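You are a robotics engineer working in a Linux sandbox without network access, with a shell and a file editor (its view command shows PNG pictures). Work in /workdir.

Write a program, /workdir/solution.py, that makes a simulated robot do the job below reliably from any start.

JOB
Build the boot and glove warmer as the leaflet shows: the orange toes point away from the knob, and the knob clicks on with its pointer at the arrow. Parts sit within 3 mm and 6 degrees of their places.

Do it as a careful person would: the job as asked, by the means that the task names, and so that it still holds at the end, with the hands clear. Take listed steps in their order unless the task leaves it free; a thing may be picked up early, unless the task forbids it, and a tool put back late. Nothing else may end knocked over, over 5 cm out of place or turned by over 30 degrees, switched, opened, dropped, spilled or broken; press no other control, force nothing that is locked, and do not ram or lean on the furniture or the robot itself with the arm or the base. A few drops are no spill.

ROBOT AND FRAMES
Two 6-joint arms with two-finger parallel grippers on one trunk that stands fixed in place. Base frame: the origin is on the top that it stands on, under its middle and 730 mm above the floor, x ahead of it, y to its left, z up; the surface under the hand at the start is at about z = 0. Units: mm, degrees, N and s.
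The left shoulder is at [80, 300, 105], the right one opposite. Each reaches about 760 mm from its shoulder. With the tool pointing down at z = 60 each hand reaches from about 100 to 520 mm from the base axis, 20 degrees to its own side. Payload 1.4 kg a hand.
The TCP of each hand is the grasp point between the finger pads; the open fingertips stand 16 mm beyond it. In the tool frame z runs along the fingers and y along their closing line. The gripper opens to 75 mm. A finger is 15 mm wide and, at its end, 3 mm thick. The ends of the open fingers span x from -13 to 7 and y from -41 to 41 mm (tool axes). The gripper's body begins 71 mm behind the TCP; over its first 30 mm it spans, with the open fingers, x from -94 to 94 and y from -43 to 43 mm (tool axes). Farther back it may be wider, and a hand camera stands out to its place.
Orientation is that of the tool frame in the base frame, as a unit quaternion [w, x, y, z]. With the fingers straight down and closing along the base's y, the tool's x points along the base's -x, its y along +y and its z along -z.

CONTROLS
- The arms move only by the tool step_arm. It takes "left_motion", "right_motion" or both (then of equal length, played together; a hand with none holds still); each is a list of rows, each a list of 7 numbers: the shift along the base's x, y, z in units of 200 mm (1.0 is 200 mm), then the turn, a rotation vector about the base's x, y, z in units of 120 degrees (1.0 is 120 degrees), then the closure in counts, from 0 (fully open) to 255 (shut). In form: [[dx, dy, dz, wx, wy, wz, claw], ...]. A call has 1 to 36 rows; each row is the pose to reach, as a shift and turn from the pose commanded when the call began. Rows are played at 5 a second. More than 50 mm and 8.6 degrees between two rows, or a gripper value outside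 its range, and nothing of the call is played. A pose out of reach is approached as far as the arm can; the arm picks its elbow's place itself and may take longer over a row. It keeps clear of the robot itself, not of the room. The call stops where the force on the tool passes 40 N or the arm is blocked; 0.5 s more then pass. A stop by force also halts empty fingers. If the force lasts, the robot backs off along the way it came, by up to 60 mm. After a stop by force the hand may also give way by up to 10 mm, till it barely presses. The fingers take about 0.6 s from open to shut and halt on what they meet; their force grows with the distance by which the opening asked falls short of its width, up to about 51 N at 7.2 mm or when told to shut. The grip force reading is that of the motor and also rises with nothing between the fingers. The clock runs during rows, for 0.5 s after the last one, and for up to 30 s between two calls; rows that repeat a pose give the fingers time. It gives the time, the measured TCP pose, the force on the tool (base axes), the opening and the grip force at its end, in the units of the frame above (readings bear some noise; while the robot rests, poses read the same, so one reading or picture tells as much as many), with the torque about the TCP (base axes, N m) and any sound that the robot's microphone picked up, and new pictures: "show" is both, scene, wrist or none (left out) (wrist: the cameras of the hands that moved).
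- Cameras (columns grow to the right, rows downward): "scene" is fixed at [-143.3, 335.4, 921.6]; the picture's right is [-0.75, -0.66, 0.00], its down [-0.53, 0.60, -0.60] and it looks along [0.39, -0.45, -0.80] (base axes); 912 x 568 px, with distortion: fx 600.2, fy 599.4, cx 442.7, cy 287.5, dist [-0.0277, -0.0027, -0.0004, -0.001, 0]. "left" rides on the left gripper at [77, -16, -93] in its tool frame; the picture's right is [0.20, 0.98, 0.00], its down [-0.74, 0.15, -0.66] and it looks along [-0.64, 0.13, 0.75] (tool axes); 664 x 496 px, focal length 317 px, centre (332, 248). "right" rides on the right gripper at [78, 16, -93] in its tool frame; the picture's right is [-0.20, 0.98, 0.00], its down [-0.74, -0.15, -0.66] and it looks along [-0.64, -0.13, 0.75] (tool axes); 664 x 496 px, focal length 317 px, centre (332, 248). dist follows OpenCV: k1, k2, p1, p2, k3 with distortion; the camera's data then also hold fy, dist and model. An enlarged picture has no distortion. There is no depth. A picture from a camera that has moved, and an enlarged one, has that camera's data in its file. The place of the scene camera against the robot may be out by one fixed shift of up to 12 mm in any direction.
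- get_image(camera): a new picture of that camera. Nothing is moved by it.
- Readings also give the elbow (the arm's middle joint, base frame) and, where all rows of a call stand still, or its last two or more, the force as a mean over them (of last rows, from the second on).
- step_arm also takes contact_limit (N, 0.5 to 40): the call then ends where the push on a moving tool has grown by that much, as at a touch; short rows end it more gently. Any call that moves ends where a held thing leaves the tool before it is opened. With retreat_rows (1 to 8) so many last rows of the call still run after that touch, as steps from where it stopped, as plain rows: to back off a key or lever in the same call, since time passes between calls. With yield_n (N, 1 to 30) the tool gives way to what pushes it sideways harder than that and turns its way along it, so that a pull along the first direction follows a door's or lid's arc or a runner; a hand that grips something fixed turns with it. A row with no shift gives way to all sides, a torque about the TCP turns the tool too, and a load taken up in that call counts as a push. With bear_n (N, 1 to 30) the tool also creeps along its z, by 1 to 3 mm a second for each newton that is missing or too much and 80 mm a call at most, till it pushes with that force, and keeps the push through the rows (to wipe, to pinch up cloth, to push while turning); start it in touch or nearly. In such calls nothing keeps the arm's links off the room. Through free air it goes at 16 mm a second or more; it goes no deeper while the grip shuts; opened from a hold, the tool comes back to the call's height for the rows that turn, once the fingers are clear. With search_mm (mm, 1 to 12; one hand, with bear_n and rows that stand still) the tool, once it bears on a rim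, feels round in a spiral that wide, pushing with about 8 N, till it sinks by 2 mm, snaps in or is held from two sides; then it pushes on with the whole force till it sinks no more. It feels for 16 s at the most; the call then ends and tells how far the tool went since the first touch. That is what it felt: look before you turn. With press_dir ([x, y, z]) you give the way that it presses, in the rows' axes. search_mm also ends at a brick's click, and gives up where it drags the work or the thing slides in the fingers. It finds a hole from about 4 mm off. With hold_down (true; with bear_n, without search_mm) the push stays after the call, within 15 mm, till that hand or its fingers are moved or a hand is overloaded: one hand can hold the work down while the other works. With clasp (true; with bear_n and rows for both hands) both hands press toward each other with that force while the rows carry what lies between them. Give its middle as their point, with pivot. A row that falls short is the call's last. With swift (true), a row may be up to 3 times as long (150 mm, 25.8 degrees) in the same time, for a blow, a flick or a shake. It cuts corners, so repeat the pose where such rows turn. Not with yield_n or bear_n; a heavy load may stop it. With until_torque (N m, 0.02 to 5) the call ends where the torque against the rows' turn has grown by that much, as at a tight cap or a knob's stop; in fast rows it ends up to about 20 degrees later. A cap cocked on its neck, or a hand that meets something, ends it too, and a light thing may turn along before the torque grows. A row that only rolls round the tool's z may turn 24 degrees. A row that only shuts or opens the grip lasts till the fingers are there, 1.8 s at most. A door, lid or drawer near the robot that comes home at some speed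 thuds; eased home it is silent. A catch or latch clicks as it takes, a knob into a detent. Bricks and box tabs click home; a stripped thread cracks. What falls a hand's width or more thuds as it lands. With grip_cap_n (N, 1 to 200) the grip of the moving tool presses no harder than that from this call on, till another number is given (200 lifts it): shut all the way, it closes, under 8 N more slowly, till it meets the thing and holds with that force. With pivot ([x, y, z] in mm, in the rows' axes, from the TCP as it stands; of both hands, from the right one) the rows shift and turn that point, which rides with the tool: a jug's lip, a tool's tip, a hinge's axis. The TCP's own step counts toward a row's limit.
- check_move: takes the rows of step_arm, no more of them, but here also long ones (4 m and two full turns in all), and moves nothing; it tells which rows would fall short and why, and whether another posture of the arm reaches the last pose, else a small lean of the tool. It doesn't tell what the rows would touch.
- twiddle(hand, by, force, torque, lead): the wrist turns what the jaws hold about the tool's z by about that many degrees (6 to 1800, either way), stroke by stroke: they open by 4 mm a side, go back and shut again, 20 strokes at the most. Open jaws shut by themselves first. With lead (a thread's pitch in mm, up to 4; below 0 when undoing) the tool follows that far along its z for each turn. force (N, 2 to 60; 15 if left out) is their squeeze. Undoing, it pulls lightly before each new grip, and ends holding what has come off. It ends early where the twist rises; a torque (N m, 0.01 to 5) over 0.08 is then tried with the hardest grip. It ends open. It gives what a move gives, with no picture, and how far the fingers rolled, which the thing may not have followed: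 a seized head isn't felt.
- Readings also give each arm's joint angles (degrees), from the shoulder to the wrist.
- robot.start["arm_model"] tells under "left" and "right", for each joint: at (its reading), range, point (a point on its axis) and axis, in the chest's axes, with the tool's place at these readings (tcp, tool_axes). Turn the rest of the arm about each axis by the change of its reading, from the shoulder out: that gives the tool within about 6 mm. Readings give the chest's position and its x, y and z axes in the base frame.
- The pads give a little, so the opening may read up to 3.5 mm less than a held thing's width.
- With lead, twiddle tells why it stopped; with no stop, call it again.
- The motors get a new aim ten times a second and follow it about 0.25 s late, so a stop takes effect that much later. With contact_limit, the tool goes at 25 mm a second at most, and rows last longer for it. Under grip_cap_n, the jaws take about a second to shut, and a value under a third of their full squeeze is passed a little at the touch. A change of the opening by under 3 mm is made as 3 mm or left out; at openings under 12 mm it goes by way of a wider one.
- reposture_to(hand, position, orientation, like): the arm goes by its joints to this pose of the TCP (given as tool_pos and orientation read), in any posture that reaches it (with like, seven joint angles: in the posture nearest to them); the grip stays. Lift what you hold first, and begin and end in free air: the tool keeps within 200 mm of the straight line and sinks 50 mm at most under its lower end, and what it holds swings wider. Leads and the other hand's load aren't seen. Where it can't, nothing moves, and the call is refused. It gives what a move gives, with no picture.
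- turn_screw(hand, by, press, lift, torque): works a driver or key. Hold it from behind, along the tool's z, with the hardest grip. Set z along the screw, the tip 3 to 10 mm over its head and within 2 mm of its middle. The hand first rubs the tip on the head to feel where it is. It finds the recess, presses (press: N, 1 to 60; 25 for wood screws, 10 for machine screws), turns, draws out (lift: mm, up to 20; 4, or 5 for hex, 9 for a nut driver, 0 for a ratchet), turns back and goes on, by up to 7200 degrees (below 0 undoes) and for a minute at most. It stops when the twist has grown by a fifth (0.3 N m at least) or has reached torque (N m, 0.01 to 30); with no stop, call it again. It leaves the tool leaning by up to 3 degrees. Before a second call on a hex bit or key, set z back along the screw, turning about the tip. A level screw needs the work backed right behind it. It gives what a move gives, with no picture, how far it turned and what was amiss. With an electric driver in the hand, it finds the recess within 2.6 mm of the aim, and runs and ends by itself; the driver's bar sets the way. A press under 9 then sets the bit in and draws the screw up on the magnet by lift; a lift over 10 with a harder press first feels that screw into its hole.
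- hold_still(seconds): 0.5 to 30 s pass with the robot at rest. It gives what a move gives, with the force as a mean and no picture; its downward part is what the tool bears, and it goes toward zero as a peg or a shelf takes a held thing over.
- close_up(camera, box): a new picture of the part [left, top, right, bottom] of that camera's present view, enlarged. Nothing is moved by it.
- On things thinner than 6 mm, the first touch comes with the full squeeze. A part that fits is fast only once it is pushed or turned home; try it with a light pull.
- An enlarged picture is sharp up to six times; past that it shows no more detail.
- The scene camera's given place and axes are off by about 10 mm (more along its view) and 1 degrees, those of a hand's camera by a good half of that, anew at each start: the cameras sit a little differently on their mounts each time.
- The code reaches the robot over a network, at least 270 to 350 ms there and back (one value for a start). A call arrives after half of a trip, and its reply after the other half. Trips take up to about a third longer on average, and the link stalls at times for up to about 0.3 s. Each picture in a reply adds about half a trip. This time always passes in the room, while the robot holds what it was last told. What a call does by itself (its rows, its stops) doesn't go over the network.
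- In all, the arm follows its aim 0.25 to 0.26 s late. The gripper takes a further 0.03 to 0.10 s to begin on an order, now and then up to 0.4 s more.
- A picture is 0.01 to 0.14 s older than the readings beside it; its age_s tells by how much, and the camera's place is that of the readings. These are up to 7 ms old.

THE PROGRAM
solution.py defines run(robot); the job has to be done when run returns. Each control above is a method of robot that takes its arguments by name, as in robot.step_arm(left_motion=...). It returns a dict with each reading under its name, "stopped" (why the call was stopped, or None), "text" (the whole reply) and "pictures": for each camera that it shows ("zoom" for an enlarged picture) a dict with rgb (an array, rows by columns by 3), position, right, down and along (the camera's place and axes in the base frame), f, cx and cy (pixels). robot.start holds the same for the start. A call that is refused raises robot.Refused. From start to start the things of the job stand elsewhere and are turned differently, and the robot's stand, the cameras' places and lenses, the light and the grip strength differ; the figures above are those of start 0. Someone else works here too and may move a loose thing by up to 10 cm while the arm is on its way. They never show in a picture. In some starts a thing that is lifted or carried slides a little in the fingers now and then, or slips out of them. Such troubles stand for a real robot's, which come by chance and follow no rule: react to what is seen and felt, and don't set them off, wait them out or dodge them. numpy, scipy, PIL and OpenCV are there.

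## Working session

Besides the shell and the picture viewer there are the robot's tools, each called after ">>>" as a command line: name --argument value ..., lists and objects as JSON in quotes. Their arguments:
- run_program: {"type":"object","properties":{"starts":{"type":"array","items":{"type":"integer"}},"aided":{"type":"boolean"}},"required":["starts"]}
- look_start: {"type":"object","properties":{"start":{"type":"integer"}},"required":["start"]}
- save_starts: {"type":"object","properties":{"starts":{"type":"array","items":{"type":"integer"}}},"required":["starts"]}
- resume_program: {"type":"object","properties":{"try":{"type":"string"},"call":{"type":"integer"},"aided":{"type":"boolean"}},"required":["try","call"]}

Start 0 reads:
t: 0.0
left_tool_pos: [397.6, 296.8, 114.1]
left_orientation: [-0.01, 0.0, 1.0, -0.002]
left_ft_force: [-0.8, 0.0, 0.7]
left_moment: [-0.01, -0.01, -0.01]
left_grip_width: 74.9
left_gripper_force: 0.1
left_joint angles: [0.4, 25.7, 0.0, 75.6, 79.8, 89.8, 0.4]
left_elbow: [195.0, 299.0, 342.8]
right_tool_pos: [186.9, -627.8, 120.2]
right_orientation: [-0.002, 0.002, 1.0, -0.006]
right_ft_force: [0.6, -0.4, -0.7]
right_moment: [0.0, 0.02, 0.01]
right_grip_width: 74.9
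right_gripper_force: 0.1
right_joint angles: [-62.3, 21.3, 0.0, 80.3, 77.9, 90.5, -61.9]
right_elbow: [113.9, -402.0, 351.1]
chest position: [0.0, -0.1, 104.9]
chest axes: [[1.0, 0.0, 0.0], [0.0, 1.0, 0.0], [0.0, 0.0, 1.0]]
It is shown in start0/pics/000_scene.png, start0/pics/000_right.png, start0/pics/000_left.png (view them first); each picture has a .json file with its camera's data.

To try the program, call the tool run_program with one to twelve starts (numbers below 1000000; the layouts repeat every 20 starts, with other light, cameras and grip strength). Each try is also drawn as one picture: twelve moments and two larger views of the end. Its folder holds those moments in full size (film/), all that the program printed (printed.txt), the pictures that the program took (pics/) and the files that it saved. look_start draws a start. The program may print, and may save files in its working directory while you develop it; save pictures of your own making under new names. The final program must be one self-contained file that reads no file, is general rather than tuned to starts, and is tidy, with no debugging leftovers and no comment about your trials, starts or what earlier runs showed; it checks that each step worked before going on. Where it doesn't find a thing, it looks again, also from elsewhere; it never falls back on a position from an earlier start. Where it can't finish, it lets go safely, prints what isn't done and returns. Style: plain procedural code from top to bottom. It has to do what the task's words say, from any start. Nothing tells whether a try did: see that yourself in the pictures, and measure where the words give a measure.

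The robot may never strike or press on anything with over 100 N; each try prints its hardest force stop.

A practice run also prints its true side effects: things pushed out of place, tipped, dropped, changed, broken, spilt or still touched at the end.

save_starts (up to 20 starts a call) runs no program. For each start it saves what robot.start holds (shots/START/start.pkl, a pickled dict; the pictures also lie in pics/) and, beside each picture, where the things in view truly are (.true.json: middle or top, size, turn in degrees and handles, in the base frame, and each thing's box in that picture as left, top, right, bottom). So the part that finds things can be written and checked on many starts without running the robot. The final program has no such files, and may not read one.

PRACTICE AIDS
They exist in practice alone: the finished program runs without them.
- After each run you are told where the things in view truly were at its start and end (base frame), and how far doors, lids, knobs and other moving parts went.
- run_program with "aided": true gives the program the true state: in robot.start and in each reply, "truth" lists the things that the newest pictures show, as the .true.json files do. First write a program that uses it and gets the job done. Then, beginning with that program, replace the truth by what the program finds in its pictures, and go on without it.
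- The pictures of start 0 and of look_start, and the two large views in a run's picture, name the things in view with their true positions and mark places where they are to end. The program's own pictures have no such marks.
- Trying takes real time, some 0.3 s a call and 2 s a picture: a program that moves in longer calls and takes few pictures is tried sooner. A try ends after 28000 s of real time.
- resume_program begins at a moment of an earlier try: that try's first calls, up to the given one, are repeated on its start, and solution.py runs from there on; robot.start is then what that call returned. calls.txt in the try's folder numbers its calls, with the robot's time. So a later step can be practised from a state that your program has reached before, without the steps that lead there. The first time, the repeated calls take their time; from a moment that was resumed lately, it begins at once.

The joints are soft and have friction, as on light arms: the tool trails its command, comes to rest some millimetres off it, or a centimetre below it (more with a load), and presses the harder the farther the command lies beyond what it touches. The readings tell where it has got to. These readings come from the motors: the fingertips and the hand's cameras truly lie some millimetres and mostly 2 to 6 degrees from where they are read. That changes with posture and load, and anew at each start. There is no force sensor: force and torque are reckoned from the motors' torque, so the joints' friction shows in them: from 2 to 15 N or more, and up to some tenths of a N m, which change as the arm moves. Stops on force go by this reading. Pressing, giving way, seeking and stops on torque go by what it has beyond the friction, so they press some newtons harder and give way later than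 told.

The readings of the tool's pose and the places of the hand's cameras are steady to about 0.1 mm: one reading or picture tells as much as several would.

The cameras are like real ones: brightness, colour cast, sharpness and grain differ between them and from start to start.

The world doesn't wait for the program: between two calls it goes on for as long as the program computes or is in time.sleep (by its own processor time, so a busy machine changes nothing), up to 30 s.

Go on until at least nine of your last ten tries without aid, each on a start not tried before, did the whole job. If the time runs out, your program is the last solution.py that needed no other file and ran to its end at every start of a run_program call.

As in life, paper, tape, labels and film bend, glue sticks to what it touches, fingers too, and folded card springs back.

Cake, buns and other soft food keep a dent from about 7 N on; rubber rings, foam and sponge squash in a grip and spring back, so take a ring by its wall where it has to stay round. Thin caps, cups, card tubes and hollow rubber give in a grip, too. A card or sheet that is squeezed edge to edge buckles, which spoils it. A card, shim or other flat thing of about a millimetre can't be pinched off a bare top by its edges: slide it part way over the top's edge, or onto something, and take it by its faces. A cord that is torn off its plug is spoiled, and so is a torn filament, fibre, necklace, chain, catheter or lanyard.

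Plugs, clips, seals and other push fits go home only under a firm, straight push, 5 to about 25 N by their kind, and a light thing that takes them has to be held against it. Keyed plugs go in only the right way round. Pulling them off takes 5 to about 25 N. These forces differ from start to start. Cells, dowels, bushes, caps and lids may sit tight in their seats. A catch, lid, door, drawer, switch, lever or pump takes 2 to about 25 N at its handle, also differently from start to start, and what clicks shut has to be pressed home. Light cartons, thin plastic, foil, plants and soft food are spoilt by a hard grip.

```bash
cd /workdir; ls -laR . | head -50; cat start0/pics/*.json; nproc; free -g
```

```text
.:
total 16
drwxr-xr-x  4 agent agent 4096 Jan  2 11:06 .
drwxr-xr-x 22 root  root  4096 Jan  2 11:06 ..
drwxr-xr-x  2 agent agent 4096 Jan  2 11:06 pics
drwxr-xr-x  3 agent agent 4096 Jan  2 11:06 start0

./pics:
total 8
drwxr-xr-x 2 agent agent 4096 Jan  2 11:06 .
drwxr-xr-x 4 agent agent 4096 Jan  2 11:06 ..

./start0:
total 12
drwxr-xr-x 3 agent agent 4096 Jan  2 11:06 .
drwxr-xr-x 4 agent agent 4096 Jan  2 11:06 ..
drwxr-xr-x 2 agent agent 4096 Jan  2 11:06 pics

./start0/pics:
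total 1664
drwxr-xr-x 2 agent agent   4096 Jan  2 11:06 .
drwxr-xr-x 3 agent agent   4096 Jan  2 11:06 ..
-rw-r--r-- 1 agent agent    195 Jan  1  1970 000_left.json
-rw-r--r-- 1 agent agent 514202 Jan  1  1970 000_left.png
-rw-r--r-- 1 agent agent    197 Jan  1  1970 000_right.json
-rw-r--r-- 1 agent agent 405831 Jan  1  1970 000_right.png
-rw-r--r-- 1 agent agent    276 Jan  1  1970 000_scene.json
-rw-r--r-- 1 agent agent 754954 Jan  1  1970 000_scene.png
{"position": [322.3, 281.6, 209.9], "right": [-0.2029, 0.9792, 0.0001], "down": [0.7526, 0.1558, 0.6398], "along": [0.6265, 0.1299, -0.7685], "f": 317.4, "cx": 332.0, "cy": 248.0, "age_s": 0.029}{"position": [110.7, -609.7, 213.1], "right": [0.2089, 0.9778, -0.0126], "down": [0.7401, -0.1496, 0.6557], "along": [0.6392, -0.1463, -0.755], "f": 317.4, "cx": 332.0, "cy": 248.0, "age_s": 0.044}{"position": [-143.3, 335.4, 921.6], "right": [-0.7537, -0.6572, 0.0], "down": [-0.5265, 0.6038, -0.5985], "along": [0.3933, -0.4511, -0.8011], "f": 600.2, "cx": 442.7, "cy": 287.5, "fy": 599.4, "dist": [-0.0277, -0.0027, -0.0004, -0.001, 0], "model": "radial", "age_s": 0.06}2
               total        used        free      shared  buff/cache   available
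Mem:               3           0           3           0           0           3
Swap:              0           0           0
```

View /workdir/start0/pics/000_scene.png

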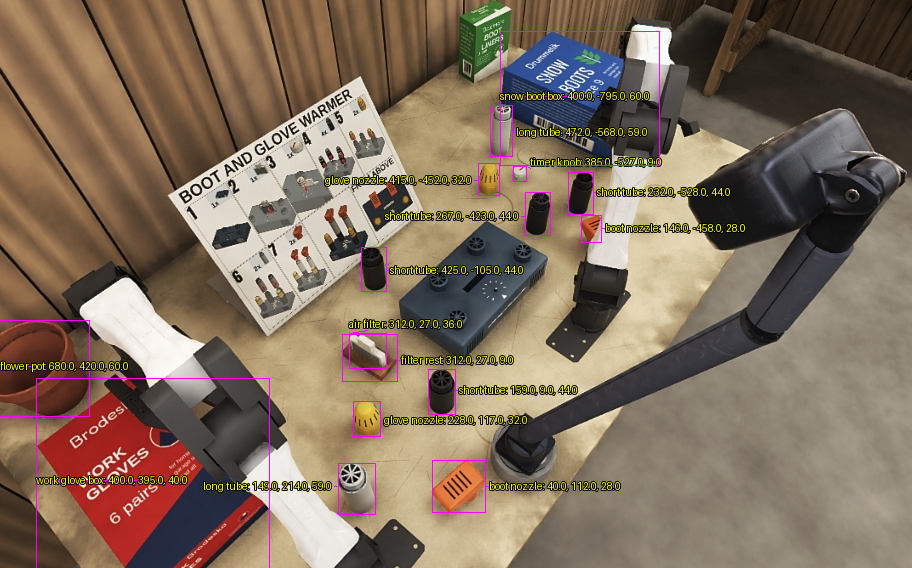

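View /workdir/start0/pics/000_right.png

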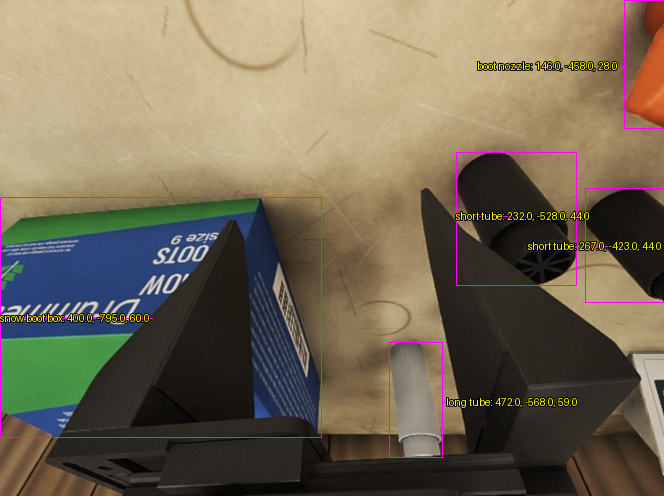

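View /workdir/start0/pics/000_left.png

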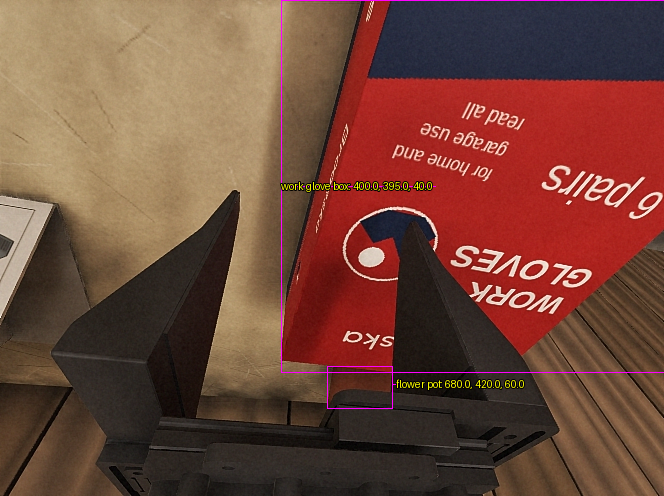

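```bash
cd /workdir; cat > solution.py <<'E'
import numpy as np, pickle
from PIL import Image
def run(robot):
    print({k:(v if k not in('pictures',) else list(v)) for k,v in robot.start.items()})
    boxes={'leaf':[160,70,440,340],'l1':[170,150,300,270],'l2':[250,110,360,230],'l3':[300,80,420,200],'l4':[220,220,340,335],'l5':[310,160,430,280],'base':[390,210,560,360],'filt':[320,310,472,410],'r':[460,90,620,250],'noz':[330,390,500,530]}
    for k,b in boxes.items():
        r=robot.close_up(camera='scene',box=b)
        p=r['pictures']['zoom']
        print(k,p['rgb'].shape,{a:b for a,b in p.items() if a!='rgb'})
        Image.fromarray(p['rgb']).save('z_%s.png'%k)
    print(r['text'])
E
```

```text
(no output)
```

>>> run_program --starts '[0]' --aided true

```text
start 0: the program ran to its end; ended at 7 s after 10 calls; force stops 0; side effects: none; picture: runs/001_start0/film.png
truly, at the start (base frame, mm): short tube middle [159.0, 9.0, 44.0], turned 46.0 degrees; short tube middle [425.0, -105.0, 44.0], turned -100.0 degrees; short tube middle [232.0, -528.0, 44.0], turned -67.0 degrees; short tube middle [267.0, -423.0, 44.0], turned -81.0 degrees; long tube middle [149.0, 214.0, 59.0], turned -169.0 degrees; boot nozzle middle [40.0, 112.0, 28.0], turned -9.0 degrees; glove nozzle middle [228.0, 117.0, 32.0], turned -14.0 degrees; long tube middle [472.0, -568.0, 59.0], turned 45.0 degrees; boot nozzle middle [146.0, -458.0, 28.0], turned -113.0 degrees; glove nozzle middle [415.0, -452.0, 32.0], turned -16.0 degrees; air filter middle [312.0, 27.0, 36.0], turned 5.0 degrees; timer knob middle [385.0, -527.0, 9.0], turned -1.0 degrees; work glove box middle [400.0, 395.0, 40.0], turned -92.0 degrees; snow boot box middle [400.0, -795.0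, 60.0], turned -88.0 degrees; filter rest middle [312.0, 27.0, 9.0], turned 5.0 degrees; flower pot middle [680.0, 420.0, 60.0], turned -90.0 degrees
truly, at the end (base frame, mm): short tube middle [159.0, 9.0, 44.0], turned 46.0 degrees; short tube middle [425.0, -105.0, 44.0], turned -100.0 degrees; short tube middle [232.0, -528.0, 44.0], turned -67.0 degrees; short tube middle [267.0, -423.0, 44.0], turned -81.0 degrees; long tube middle [149.0, 214.0, 59.0], turned -169.0 degrees; boot nozzle middle [40.0, 112.0, 28.0], turned -9.0 degrees; glove nozzle middle [228.0, 117.0, 32.0], turned -14.0 degrees; long tube middle [472.0, -568.0, 59.0], turned 45.0 degrees; boot nozzle middle [146.0, -458.0, 28.0], turned -113.0 degrees; glove nozzle middle [415.0, -452.0, 32.0], turned -16.0 degrees; air filter middle [312.0, 27.0, 36.0], turned 5.0 degrees; timer knob middle [385.0, -527.0, 9.0], turned -1.0 degrees; work glove box middle [400.0, 395.0, 40.0], turned -92.0 degrees; snow boot box middle [400.0, -795.0, 60.0], turned -88.0 degrees; filter rest middle [312.0, 27.0, 9.0], turned 5.0 degrees; flower pot middle [680.0, 420.0, 60.0], turned -90.0 degrees
: array([-0.7537, -0.6572,  0.    ]), 'down': array([-0.5265,  0.6038, -0.5985]), 'along': array([ 0.3933, -0.4511, -0.8011]), 'f': 1258.5, 'cx': 757.5, 'cy': 460.6, 'age_s': 0.1}
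l1 (572, 912, 3) {'position': array([-143.3,  335.4,  921.6]), 'right': array([-0.7537, -0.6572,  0.    ]), 'down': array([-0.5265,  0.6038, -0.5985]), 'along': array([ 0.3933, -0.4511, -0.8011]), 'f': 2834.7, 'cx': 1440.9, 'cy': 654.1, 'age_s': 0.083}
l2 (572, 912, 3) {'position': array([-143.3,  335.4,  921.6]), 'right': array([-0.7537, -0.6572,  0.    ]), 'down': array([-0.5265,  0.6038, -0.5985]), 'along': array([ 0.3933, -0.4511, -0.8011]), 'f': 2838.7, 'cx': 1109.1, 'cy': 844.0, 'age_s': 0.111}
l3 (572, 912, 3) {'position': array([-143.3,  335.4,  921.6]), 'right': array([-0.7537, -0.6572,  0.    ]), 'down': array([-0.5265,  0.6038, -0.5985]), 'along': array([ 0.3933, -0.4511, -0.8011]), 'f': 2836.7, 'cx': 848.0, 'cy': 985.8, 'age_s': 0.1}
l4 (572, 912, 3) {'position': array([-143.3,  335.4,  921.6]), 'right': array([-0.7537, -0.6572,  0.    ]), 'down': array([-0.5265,  0.6038, -0.5985]), 'along': array([ 0.3933, -0.4511, -0.8011]), 'f': 2968.7, 'cx': 1262.4, 'cy': 335.1, 'age_s': 0.099}
l5 (572, 912, 3) {'position': array([-143.3,  335.4,  921.6]), 'right': array([-0.7537, -0.6572,  0.    ]), 'down': array([-0.5265,  0.6038, -0.5985]), 'along': array([ 0.3933, -0.4511, -0.8011]), 'f': 2848.8, 'cx': 801.4, 'cy': 607.2, 'age_s': 0.051}
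base (572, 912, 3) {'position': array([-143.3,  335.4,  921.6]), 'right': array([-0.7537, -0.6572,  0.    ]), 'down': array([-0.5265,  0.6038, -0.5985]), 'along': array([ 0.3933, -0.4511, -0.8011]), 'f': 2280.0, 'cx': 332.8, 'cy': 295.3, 'age_s': 0.09}
filt (572, 912, 3) {'position': array([-143.3,  335.4,  921.6]), 'right': array([-0.7537, -0.6572,  0.    ]), 'down': array([-0.5265,  0.6038, -0.5985]), 'along': array([ 0.3933, -0.4511, -0.8011]), 'f': 3418.0, 'cx': 722.3, 'cy': -128.4, 'age_s': 0.109}
r (572, 912, 3) {'position': array([-143.3,  335.4,  921.6]), 'right': array([-0.7537, -0.6572,  0.    ]), 'down': array([-0.5265,  0.6038, -0.5985]), 'along': array([ 0.3933, -0.4511, -0.8011]), 'f': 2126.7, 'cx': 109.0, 'cy': 704.6, 'age_s': 0.091}
noz (572, 912, 3) {'position': array([-143.3,  335.4,  921.6]), 'right': array([-0.7537, -0.6572,  0.    ]), 'down': array([-0.5265,  0.6038, -0.5985]), 'along': array([ 0.3933, -0.4511, -0.8011]), 'f': 2424.3, 'cx': 568.0, 'cy': -415.2, 'age_s': 0.074}
4.04 times; it has an f, cx and cy of its own
```

>>> save_starts --starts '[0,1,2,3,4,5,6,7,8,9,10,11,12,13,14,15,16,17,18,19]'

```text
shots/0: start.pkl, pics/000_scene.true.json, pics/000_right.true.json, pics/000_left.true.json
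shots/1: start.pkl, pics/000_scene.true.json, pics/000_right.true.json, pics/000_left.true.json
shots/2: start.pkl, pics/000_scene.true.json, pics/000_right.true.json, pics/000_left.true.json
shots/3: start.pkl, pics/000_scene.true.json, pics/000_right.true.json, pics/000_left.true.json
shots/4: start.pkl, pics/000_scene.true.json, pics/000_right.true.json, pics/000_left.true.json
shots/5: start.pkl, pics/000_scene.true.json, pics/000_right.true.json, pics/000_left.true.json
shots/6: start.pkl, pics/000_scene.true.json, pics/000_right.true.json, pics/000_left.true.json
shots/7: start.pkl, pics/000_scene.true.json, pics/000_right.true.json, pics/000_left.true.json
shots/8: start.pkl, pics/000_scene.true.json, pics/000_right.true.json, pics/000_left.true.json
shots/9: start.pkl, pics/000_scene.true.json, pics/000_right.true.json, pics/000_left.true.json
shots/10: start.pkl, pics/000_scene.true.json, pics/000_right.true.json, pics/000_left.true.json
shots/11: start.pkl, pics/000_scene.true.json, pics/000_right.true.json, pics/000_left.true.json
shots/12: start.pkl, pics/000_scene.true.json, pics/000_right.true.json, pics/000_left.true.json
shots/13: start.pkl, pics/000_scene.true.json, pics/000_right.true.json, pics/000_left.true.json
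shots/14: start.pkl, pics/000_scene.true.json, pics/000_right.true.json, pics/000_left.true.json
shots/15: start.pkl, pics/000_scene.true.json, pics/000_right.true.json, pics/000_left.true.json
shots/16: start.pkl, pics/000_scene.true.json, pics/000_right.true.json, pics/000_left.true.json
shots/17: start.pkl, pics/000_scene.true.json, pics/000_right.true.json, pics/000_left.true.json
shots/18: start.pkl, pics/000_scene.true.json, pics/000_right.true.json, pics/000_left.true.json
shots/19: start.pkl, pics/000_scene.true.json, pics/000_right.true.json, pics/000_left.true.json
```

```bash
cd /workdir; ls -R runs/001_start0 | head -60; cat runs/001_start0/printed.txt | cut -c1-9000 | head -5; cat shots/0/pics/000_scene.true.json
```

```text
runs/001_start0:
calls.txt
film
film.png
pics
printed.txt
solution.py
z_base.png
z_filt.png
z_l1.png
z_l2.png
z_l3.png
z_l4.png
z_l5.png
z_leaf.png
z_noz.png
z_r.png

runs/001_start0/film:
00_0s.png
01_0s.png
02_0s.png
03_6s.png
04_6s.png
05_6s.png
06_6s.png
07_6s.png
08_6s.png
09_7s.png
10_7s.png
11_7s.png

runs/001_start0/pics:
000_left.json
000_left.png
000_right.json
000_right.png
000_scene.json
000_scene.png
001_zoom.json
001_zoom.png
002_zoom.json
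002_zoom.png
003_zoom.json
003_zoom.png
004_zoom.json
004_zoom.png
005_zoom.json
005_zoom.png
006_zoom.json
006_zoom.png
007_zoom.json
007_zoom.png
008_zoom.json
008_zoom.png
010_zoom.json
010_zoom.png
011_zoom.json
011_zoom.png
{'stopped': None, 'text': 't: 0.0\nleft_tool_pos: [397.6, 296.8, 114.1]\nleft_orientation: [-0.01, 0.0, 1.0, -0.002]\nleft_ft_force: [-0.8, 0.0, 0.7]\nleft_moment: [-0.01, -0.01, -0.01]\nleft_grip_width: 74.9\nleft_gripper_force: 0.1\nleft_joint angles: [0.4, 25.7, 0.0, 75.6, 79.8, 89.8, 0.4]\nleft_elbow: [195.0, 299.0, 342.8]\nright_tool_pos: [186.9, -627.8, 120.2]\nright_orientation: [-0.002, 0.002, 1.0, -0.006]\nright_ft_force: [0.6, -0.4, -0.7]\nright_moment: [0.0, 0.02, 0.01]\nright_grip_width: 74.9\nright_gripper_force: 0.1\nright_joint angles: [-62.3, 21.3, 0.0, 80.3, 77.9, 90.5, -61.9]\nright_elbow: [113.9, -402.0, 351.1]\nchest position: [0.0, -0.1, 104.9]\nchest axes: [[1.0, 0.0, 0.0], [0.0, 1.0, 0.0], [0.0, 0.0, 1.0]]', 't': 0.0, 'left_tool_pos': [397.6, 296.8, 114.1], 'left_orientation': [-0.01, 0.0, 1.0, -0.002], 'left_ft_force': [-0.8, 0.0, 0.7], 'left_moment': [-0.01, -0.01, -0.01], 'left_grip_width': 74.9, 'left_gripper_force': 0.1, 'left_joint angles': [0.4, 25.7, 0.0, 75.6, 79.8, 89.8, 0.4], 'left_elbow': [195.0, 299.0, 342.8], 'right_tool_pos': [186.9, -627.8, 120.2], 'right_orientation': [-0.002, 0.002, 1.0, -0.006], 'right_ft_force': [0.6, -0.4, -0.7], 'right_moment': [0.0, 0.02, 0.01], 'right_grip_width': 74.9, 'right_gripper_force': 0.1, 'right_joint angles': [-62.3, 21.3, 0.0, 80.3, 77.9, 90.5, -61.9], 'right_elbow': [113.9, -402.0, 351.1], 'chest position': [0.0, -0.1, 104.9], 'chest axes': [[1.0, 0.0, 0.0], [0.0, 1.0, 0.0], [0.0, 0.0, 1.0]], 'truth': [{'name': 'short tube', 'centre': [159.0, 9.0, 44.0], 'size': [42.0, 42.0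, 88.0], 'yaw': 46.0, 'tilt': 0, 'foot_top_z': [0.0, 88.0]}, {'name': 'short tube', 'centre': [425.0, -105.0, 44.0], 'size': [42.0, 42.0, 88.0], 'yaw': -100.0, 'tilt': 0, 'foot_top_z': [0.0, 88.0]}, {'name': 'short tube', 'centre': [232.0, -528.0, 44.0], 'size': [42.0, 42.0, 88.0], 'yaw': -67.0, 'tilt': 0, 'foot_top_z': [0.0, 88.0]}, {'name': 'short tube', 'centre': [267.0, -423.0, 44.0], 'size': [42.0, 42.0, 88.0], 'yaw': -81.0, 'tilt': 0, 'foot_top_z': [0.0, 88.0]}, {'name': 'long tube', 'centre': [149.0, 214.0, 59.0], 'size': [42.0, 42.0, 118.0], 'yaw': -169.0, 'tilt': 0, 'foot_top_z': [0.0, 118.0]}, {'name': 'boot nozzle', 'centre': [40.0, 112.0, 28.0], 'size': [42.0, 73.0, 56.0], 'yaw': -9.0, 'tilt': 0, 'foot_top_z': [0.0, 56.0]}, {'name': 'glove nozzle', 'centre': [228.0, 117.0, 32.0], 'size': [42.0, 42.0, 64.0], 'yaw': -14.0, 'tilt': 0, 'foot_top_z': [0.0, 64.0]}, {'name': 'long tube', 'centre': [472.0, -568.0, 59.0], 'size': [42.0, 42.0, 118.0], 'yaw': 45.0, 'tilt': 0, 'foot_top_z': [0.0, 118.0]}, {'name': 'boot nozzle', 'centre': [146.0, -458.0, 28.0], 'size': [42.0, 73.0, 56.0], 'yaw': -113.0, 'tilt': 0, 'foot_top_z': [0.0, 56.0]}, {'name': 'glove nozzle', 'centre': [415.0, -452.0, 32.0], 'size': [42.0, 42.0, 64.0], 'yaw': -16.0, 'tilt': 0, 'foot_top_z': [0.0, 64.0]}, {'name': 'air filter', 'centre': [312.0, 27.0, 36.0], 'size': [70.0, 12.0, 62.0], 'yaw': 5.0, 'tilt': 0, 'foot_top_z': [5.0, 67.0]}, {'name': 'timer knob', 'centre': [385.0, -527.0, 9.0], 'size': [30.0, 30.0, 18.0], 'yaw': -1.0, 'tilt': 0, 'foot_top_z': [0.0, 18.0]}, {'name': 'work glove box', 'centre': [400.0, 395.0, 40.0], 'size': [190.0, 300.0, 80.0], 'yaw': -92.0, 'tilt': 0, 'foot_top_z': [0.0, 80.0]}, {'name': 'snow boot box', 'centre': [400.0, -795.0, 60.0], 'size': [210.0, 320.0, 120.0], 'yaw':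 -88.0, 'tilt': 0, 'foot_top_z': [0.0, 120.0]}, {'name': 'filter rest', 'centre': [312.0, 27.0, 9.0], 'size': [88.0, 44.0, 18.0], 'yaw': 5.0, 'tilt': 0, 'foot_top_z': [0.0, 18.0]}, {'name': 'flower pot', 'centre': [680.0, 420.0, 60.0], 'size': [140.0, 137.0, 120.0], 'yaw': -90.0, 'tilt': 0, 'foot_top_z': [0.0, 120.0]}], 'pictures': ['scene', 'right', 'left'], 'arm_model': {'left': {'at': [0.37, 25.74, 0.0, 75.64, 79.82, 89.78, 0.39], 'range': [[-148.0, 173.0], [-88.0, 118.0], [0.0, 0.0], [2.0, 175.0], [-88.0, 88.0], [2.0, 178.0], [-118.0, 118.0]], 'point': [[60.0, 300.0, -40.9], [80.0, 299.8, 0.0], [80.0, 299.8, 0.0], [194.7, 299.1, 237.8], [446.7, 297.4, 248.3], [484.6, 297.2, 173.5], [444.4, 297.3, 139.0]], 'axis': [[0.0, 0.0, -1.0], [0.0065, 1.0, 0.0], [0.0, 0.0, 0.0], [0.0065, 1.0, 0.0], [0.0065, 1.0, 0.0], [0.9998, -0.0065, -0.0211], [0.0211, 0.0037, 0.9998]], 'slides': [False, False, False, False, False, False, False], 'tcp': [397.6, 296.8, 9.0], 'tool_axes': [[-0.9998, -0.0003, 0.0211], [-0.0004, 1.0, -0.0037], [-0.0211, -0.0037, -0.9998]]}, 'right': {'at': [-62.26, 21.27, 0.0, 80.33, 77.9, 90.46, -61.93], 'range': [[-148.0, 173.0], [-88.0, 118.0], [0.0, 0.0], [2.0, 175.0], [-88.0, 88.0], [2.0, 178.0], [-118.0, 118.0]], 'point': [[60.0, -300.0, -40.9], [69.3, -317.7, 0.0], [69.3, -317.7, 0.0], [113.9, -402.5, 246.1], [231.2, -625.5, 255.6], [249.9, -661.1, 181.9], [231.4, -626.5, 146.3]], 'axis': [[0.0, 0.0, 1.0], [0.8851, 0.4655, 0.0], [0.0, 0.0, 0.0], [0.8851, 0.4655, 0.0], [0.8851, 0.4655, 0.0], [-0.4654, 0.885, -0.0088], [-0.003, -0.0115, -0.9999]], 'slides': [False, False, False, False, False, False, False], 'tcp': [187.0, -627.8, 15.4], 'tool_axes': [[-1.0, 0.0058, 0.0029], [0.0058, 0.9999, -0.0115], [-0.003, -0.0115, -0.9999]]}}}
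leaf (572, 912, 3) {'position': array([-143.3,  335.4,  921.6]), 'right': array([-0.7537, -0.6572,  0.    ]), 'down': array([-0.5265,  0.6038, -0.5985]), 'along': array([ 0.3933, -0.4511, -0.8011]), 'f': 1258.5, 'cx': 757.5, 'cy': 460.6, 'age_s': 0.1}
l1 (572, 912, 3) {'position': array([-143.3,  335.4,  921.6]), 'right': array([-0.7537, -0.6572,  0.    ]), 'down': array([-0.5265,  0.6038, -0.5985]), 'along': array([ 0.3933, -0.4511, -0.8011]), 'f': 2834.7, 'cx': 1440.9, 'cy': 654.1, 'age_s': 0.083}
l2 (572, 912, 3) {'position': array([-143.3,  335.4,  921.6]), 'right': array([-0.7537, -0.6572,  0.    ]), 'down': array([-0.5265,  0.6038, -0.5985]), 'along': array([ 0.3933, -0.4511, -0.8011]), 'f': 2838.7, 'cx': 1109.1, 'cy': 844.0, 'age_s': 0.111}
l3 (572, 912, 3) {'position': array([-143.3,  335.4,  921.6]), 'right': array([-0.7537, -0.6572,  0.    ]), 'down': array([-0.5265,  0.6038, -0.5985]), 'along': array([ 0.3933, -0.4511, -0.8011]), 'f': 2836.7, 'cx': 848.0, 'cy': 985.8, 'age_s': 0.1}
{"time_s": 0.0, "things": [{"name": "short tube", "centre": [159.0, 9.0, 44.0], "size": [42.0, 42.0, 88.0], "yaw": 46.0, "tilt": 0, "foot_top_z": [0.0, 88.0], "box": [428, 369, 455, 414]}, {"name": "short tube", "centre": [425.0, -105.0, 44.0], "size": [42.0, 42.0, 88.0], "yaw": -100.0, "tilt": 0, "foot_top_z": [0.0, 88.0], "box": [361, 247, 386, 291]}, {"name": "short tube", "centre": [232.0, -528.0, 44.0], "size": [42.0, 42.0, 88.0], "yaw": -67.0, "tilt": 0, "foot_top_z": [0.0, 88.0], "box": [568, 172, 593, 214]}, {"name": "short tube", "centre": [267.0, -423.0, 44.0], "size": [42.0, 42.0, 88.0], "yaw": -81.0, "tilt": 0, "foot_top_z": [0.0, 88.0], "box": [525, 192, 550, 235]}, {"name": "long tube", "centre": [149.0, 214.0, 59.0], "size": [42.0, 42.0, 118.0], "yaw": -169.0, "tilt":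 0, "foot_top_z": [0.0, 118.0], "box": [338, 463, 375, 514]}, {"name": "boot nozzle", "centre": [40.0, 112.0, 28.0], "size": [42.0, 73.0, 56.0], "yaw": -9.0, "tilt": 0, "foot_top_z": [0.0, 56.0], "box": [432, 460, 485, 512]}, {"name": "glove nozzle", "centre": [228.0, 117.0, 32.0], "size": [42.0, 42.0, 64.0], "yaw": -14.0, "tilt": 0, "foot_top_z": [0.0, 64.0], "box": [353, 401, 380, 436]}, {"name": "long tube", "centre": [472.0, -568.0, 59.0], "size": [42.0, 42.0, 118.0], "yaw": 45.0, "tilt": 0, "foot_top_z": [0.0, 118.0], "box": [490, 105, 512, 156]}, {"name": "boot nozzle", "centre": [146.0, -458.0, 28.0], "size": [42.0, 73.0, 56.0], "yaw": -113.0, "tilt": 0, "foot_top_z": [0.0, 56.0], "box": [581, 215, 601, 242]}, {"name": "glove nozzle", "centre": [415.0, -452.0, 32.0], "size": [42.0, 42.0, 64.0], "yaw": -16.0, "tilt": 0, "foot_top_z": [0.0, 64.0], "box": [478, 163, 499, 195]}, {"name": "air filter", "centre": [312.0, 27.0, 36.0], "size": [70.0, 12.0, 62.0], "yaw": 5.0, "tilt": 0, "foot_top_z": [5.0, 67.0], "box": [349, 333, 386, 368]}, {"name": "timer knob", "centre": [385.0, -527.0, 9.0], "size": [30.0, 30.0, 18.0], "yaw": -1.0, "tilt": 0, "foot_top_z": [0.0, 18.0], "box": [513, 166, 526, 181]}, {"name": "work glove box", "centre": [400.0, 395.0, 40.0], "size": [190.0, 300.0, 80.0], "yaw": -92.0, "tilt": 0, "foot_top_z": [0.0, 80.0], "box": [36, 378, 269, 588]}, {"name": "snow boot box", "centre": [400.0, -795.0, 60.0], "size": [210.0, 320.0, 120.0], "yaw": -88.0, "tilt": 0, "foot_top_z": [0.0, 120.0], "box": [500, 31, 659, 165]}, {"name": "filter rest", "centre": [312.0, 27.0, 9.0], "size": [88.0, 44.0, 18.0], "yaw": 5.0, "tilt": 0, "foot_top_z": [0.0, 18.0], "box": [342, 334, 397, 381]}, {"name": "flower pot", "centre": [680.0, 420.0, 60.0], "size": [140.0, 137.0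, 120.0], "yaw": -90.0, "tilt": 0, "foot_top_z": [0.0, 120.0], "box": [-26, 320, 89, 416]}]}
```

View /workdir/runs/001_start0/z_leaf.png

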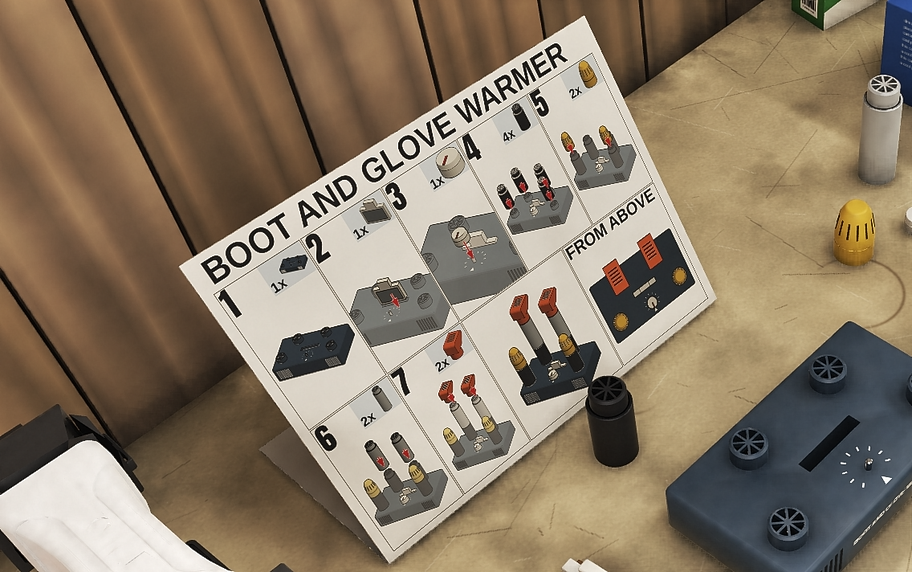

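View /workdir/runs/001_start0/z_base.png

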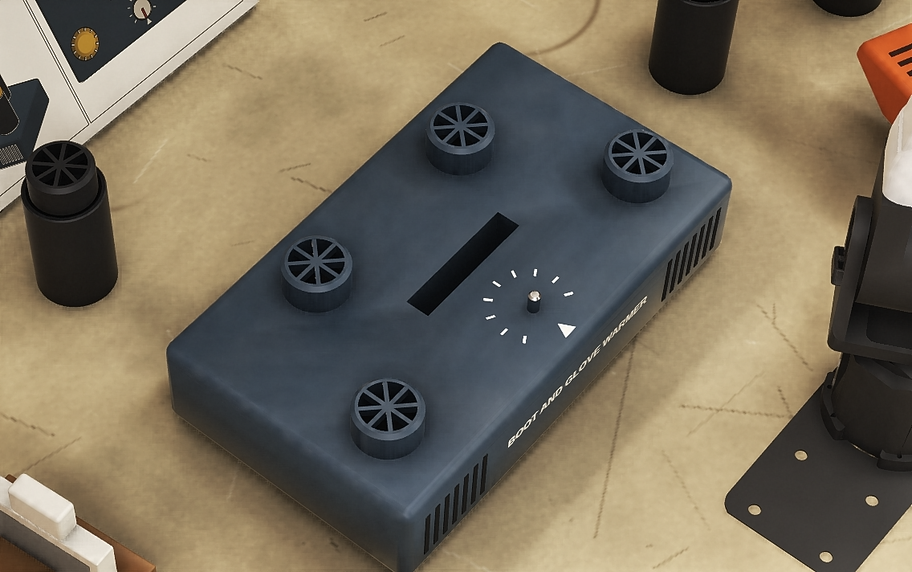

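View /workdir/runs/001_start0/z_filt.png

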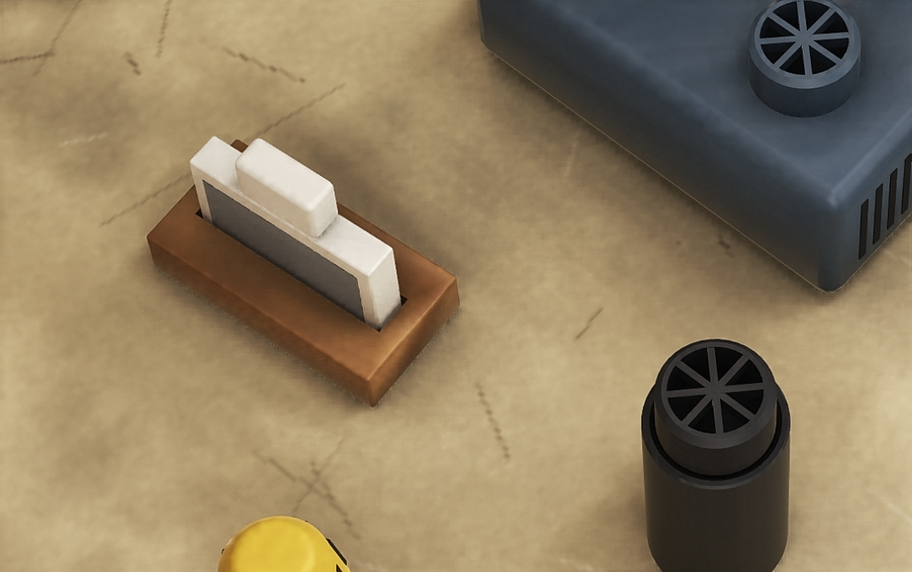

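View /workdir/runs/001_start0/z_r.png

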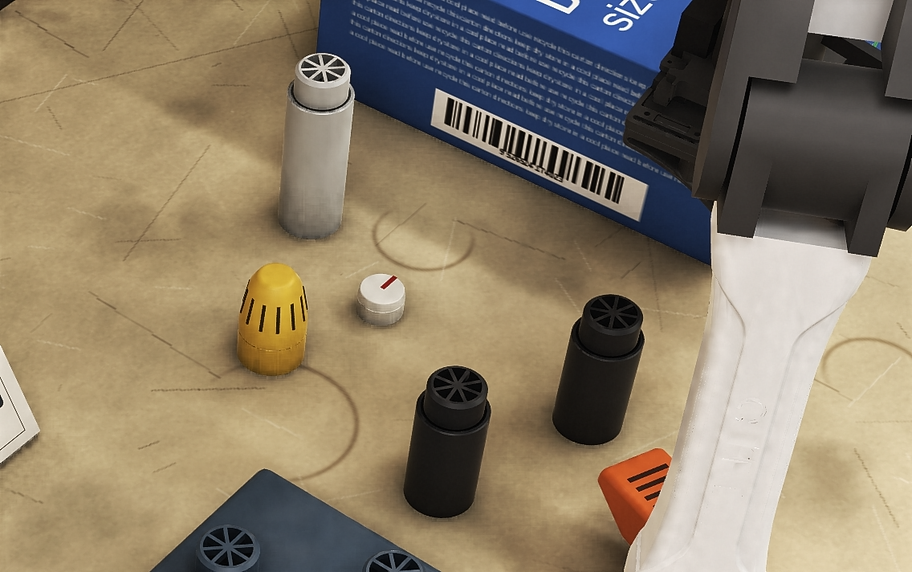

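View /workdir/runs/001_start0/z_noz.png

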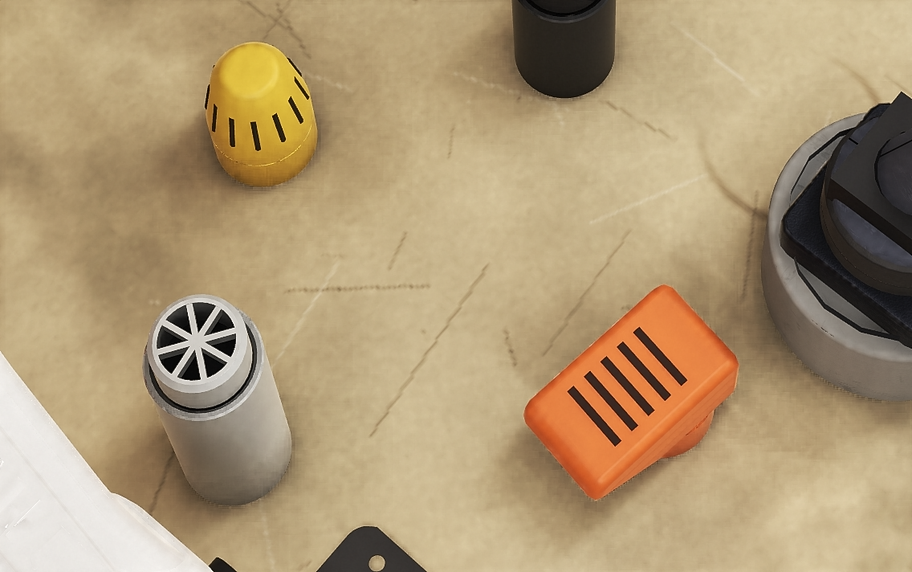

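```bash
cd /workdir; mkdir -p tmp; cat > tmp/leaf.py <<'E'
import cv2,numpy as np,json
d='runs/001_start0/'
cams={'leaf':(1258.5,757.5,460.6),'l1':(2834.7,1440.9,654.1),'l2':(2838.7,1109.1,844.0),'l3':(2836.7,848.0,985.8),'l4':(2968.7,1262.4,335.1),'l5':(2848.8,801.4,607.2)}
src=np.float32([[180,266],[584,16],[717,300],[389,562]])
W,H=2000,1400
Hm=cv2.getPerspectiveTransform(src,np.float32([[0,0],[W,0],[W,H],[0,H]]))
K=lambda c:np.array([[c[0],0,c[1]],[0,c[0],c[2]],[0,0,1]])
out=np.zeros((H,W,3),np.uint8)
for k,c in cams.items():
    im=cv2.imread(d+'z_%s.png'%k)
    M=Hm@K(cams['leaf'])@np.linalg.inv(K(c))
    w=cv2.warpPerspective(im,M,(W,H),flags=cv2.INTER_CUBIC); m=cv2.warpPerspective(np.ones(im.shape[:2],np.uint8),M,(W,H),flags=cv2.INTER_NEAREST)
    m=cv2.erode(m,np.ones((9,9)))
    out[m>0]=w[m>0]
cv2.imwrite('tmp/leaf.png',out)
E
python3 tmp/leaf.py
cat > tmp/mont.py <<'E'
import cv2,numpy as np,sys
for g in range(5):
    ims=[cv2.imread(f'shots/{i}/pics/000_scene.png') for i in range(g*4,g*4+4)]
    print([i.shape for i in ims])
    ims=[cv2.resize(i,(912,568)) for i in ims]
    cv2.imwrite(f'tmp/m{g}.png',np.vstack([np.hstack(ims[:2]),np.hstack(ims[2:])]))
E
python3 tmp/mont.py
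```

```text
[(568, 912, 3), (568, 912, 3), (568, 912, 3), (568, 912, 3)]
[(568, 912, 3), (568, 912, 3), (568, 912, 3), (568, 912, 3)]
[(568, 912, 3), (568, 912, 3), (568, 912, 3), (568, 912, 3)]
[(568, 912, 3), (568, 912, 3), (568, 912, 3), (568, 912, 3)]
[(568, 912, 3), (568, 912, 3), (568, 912, 3), (568, 912, 3)]
```

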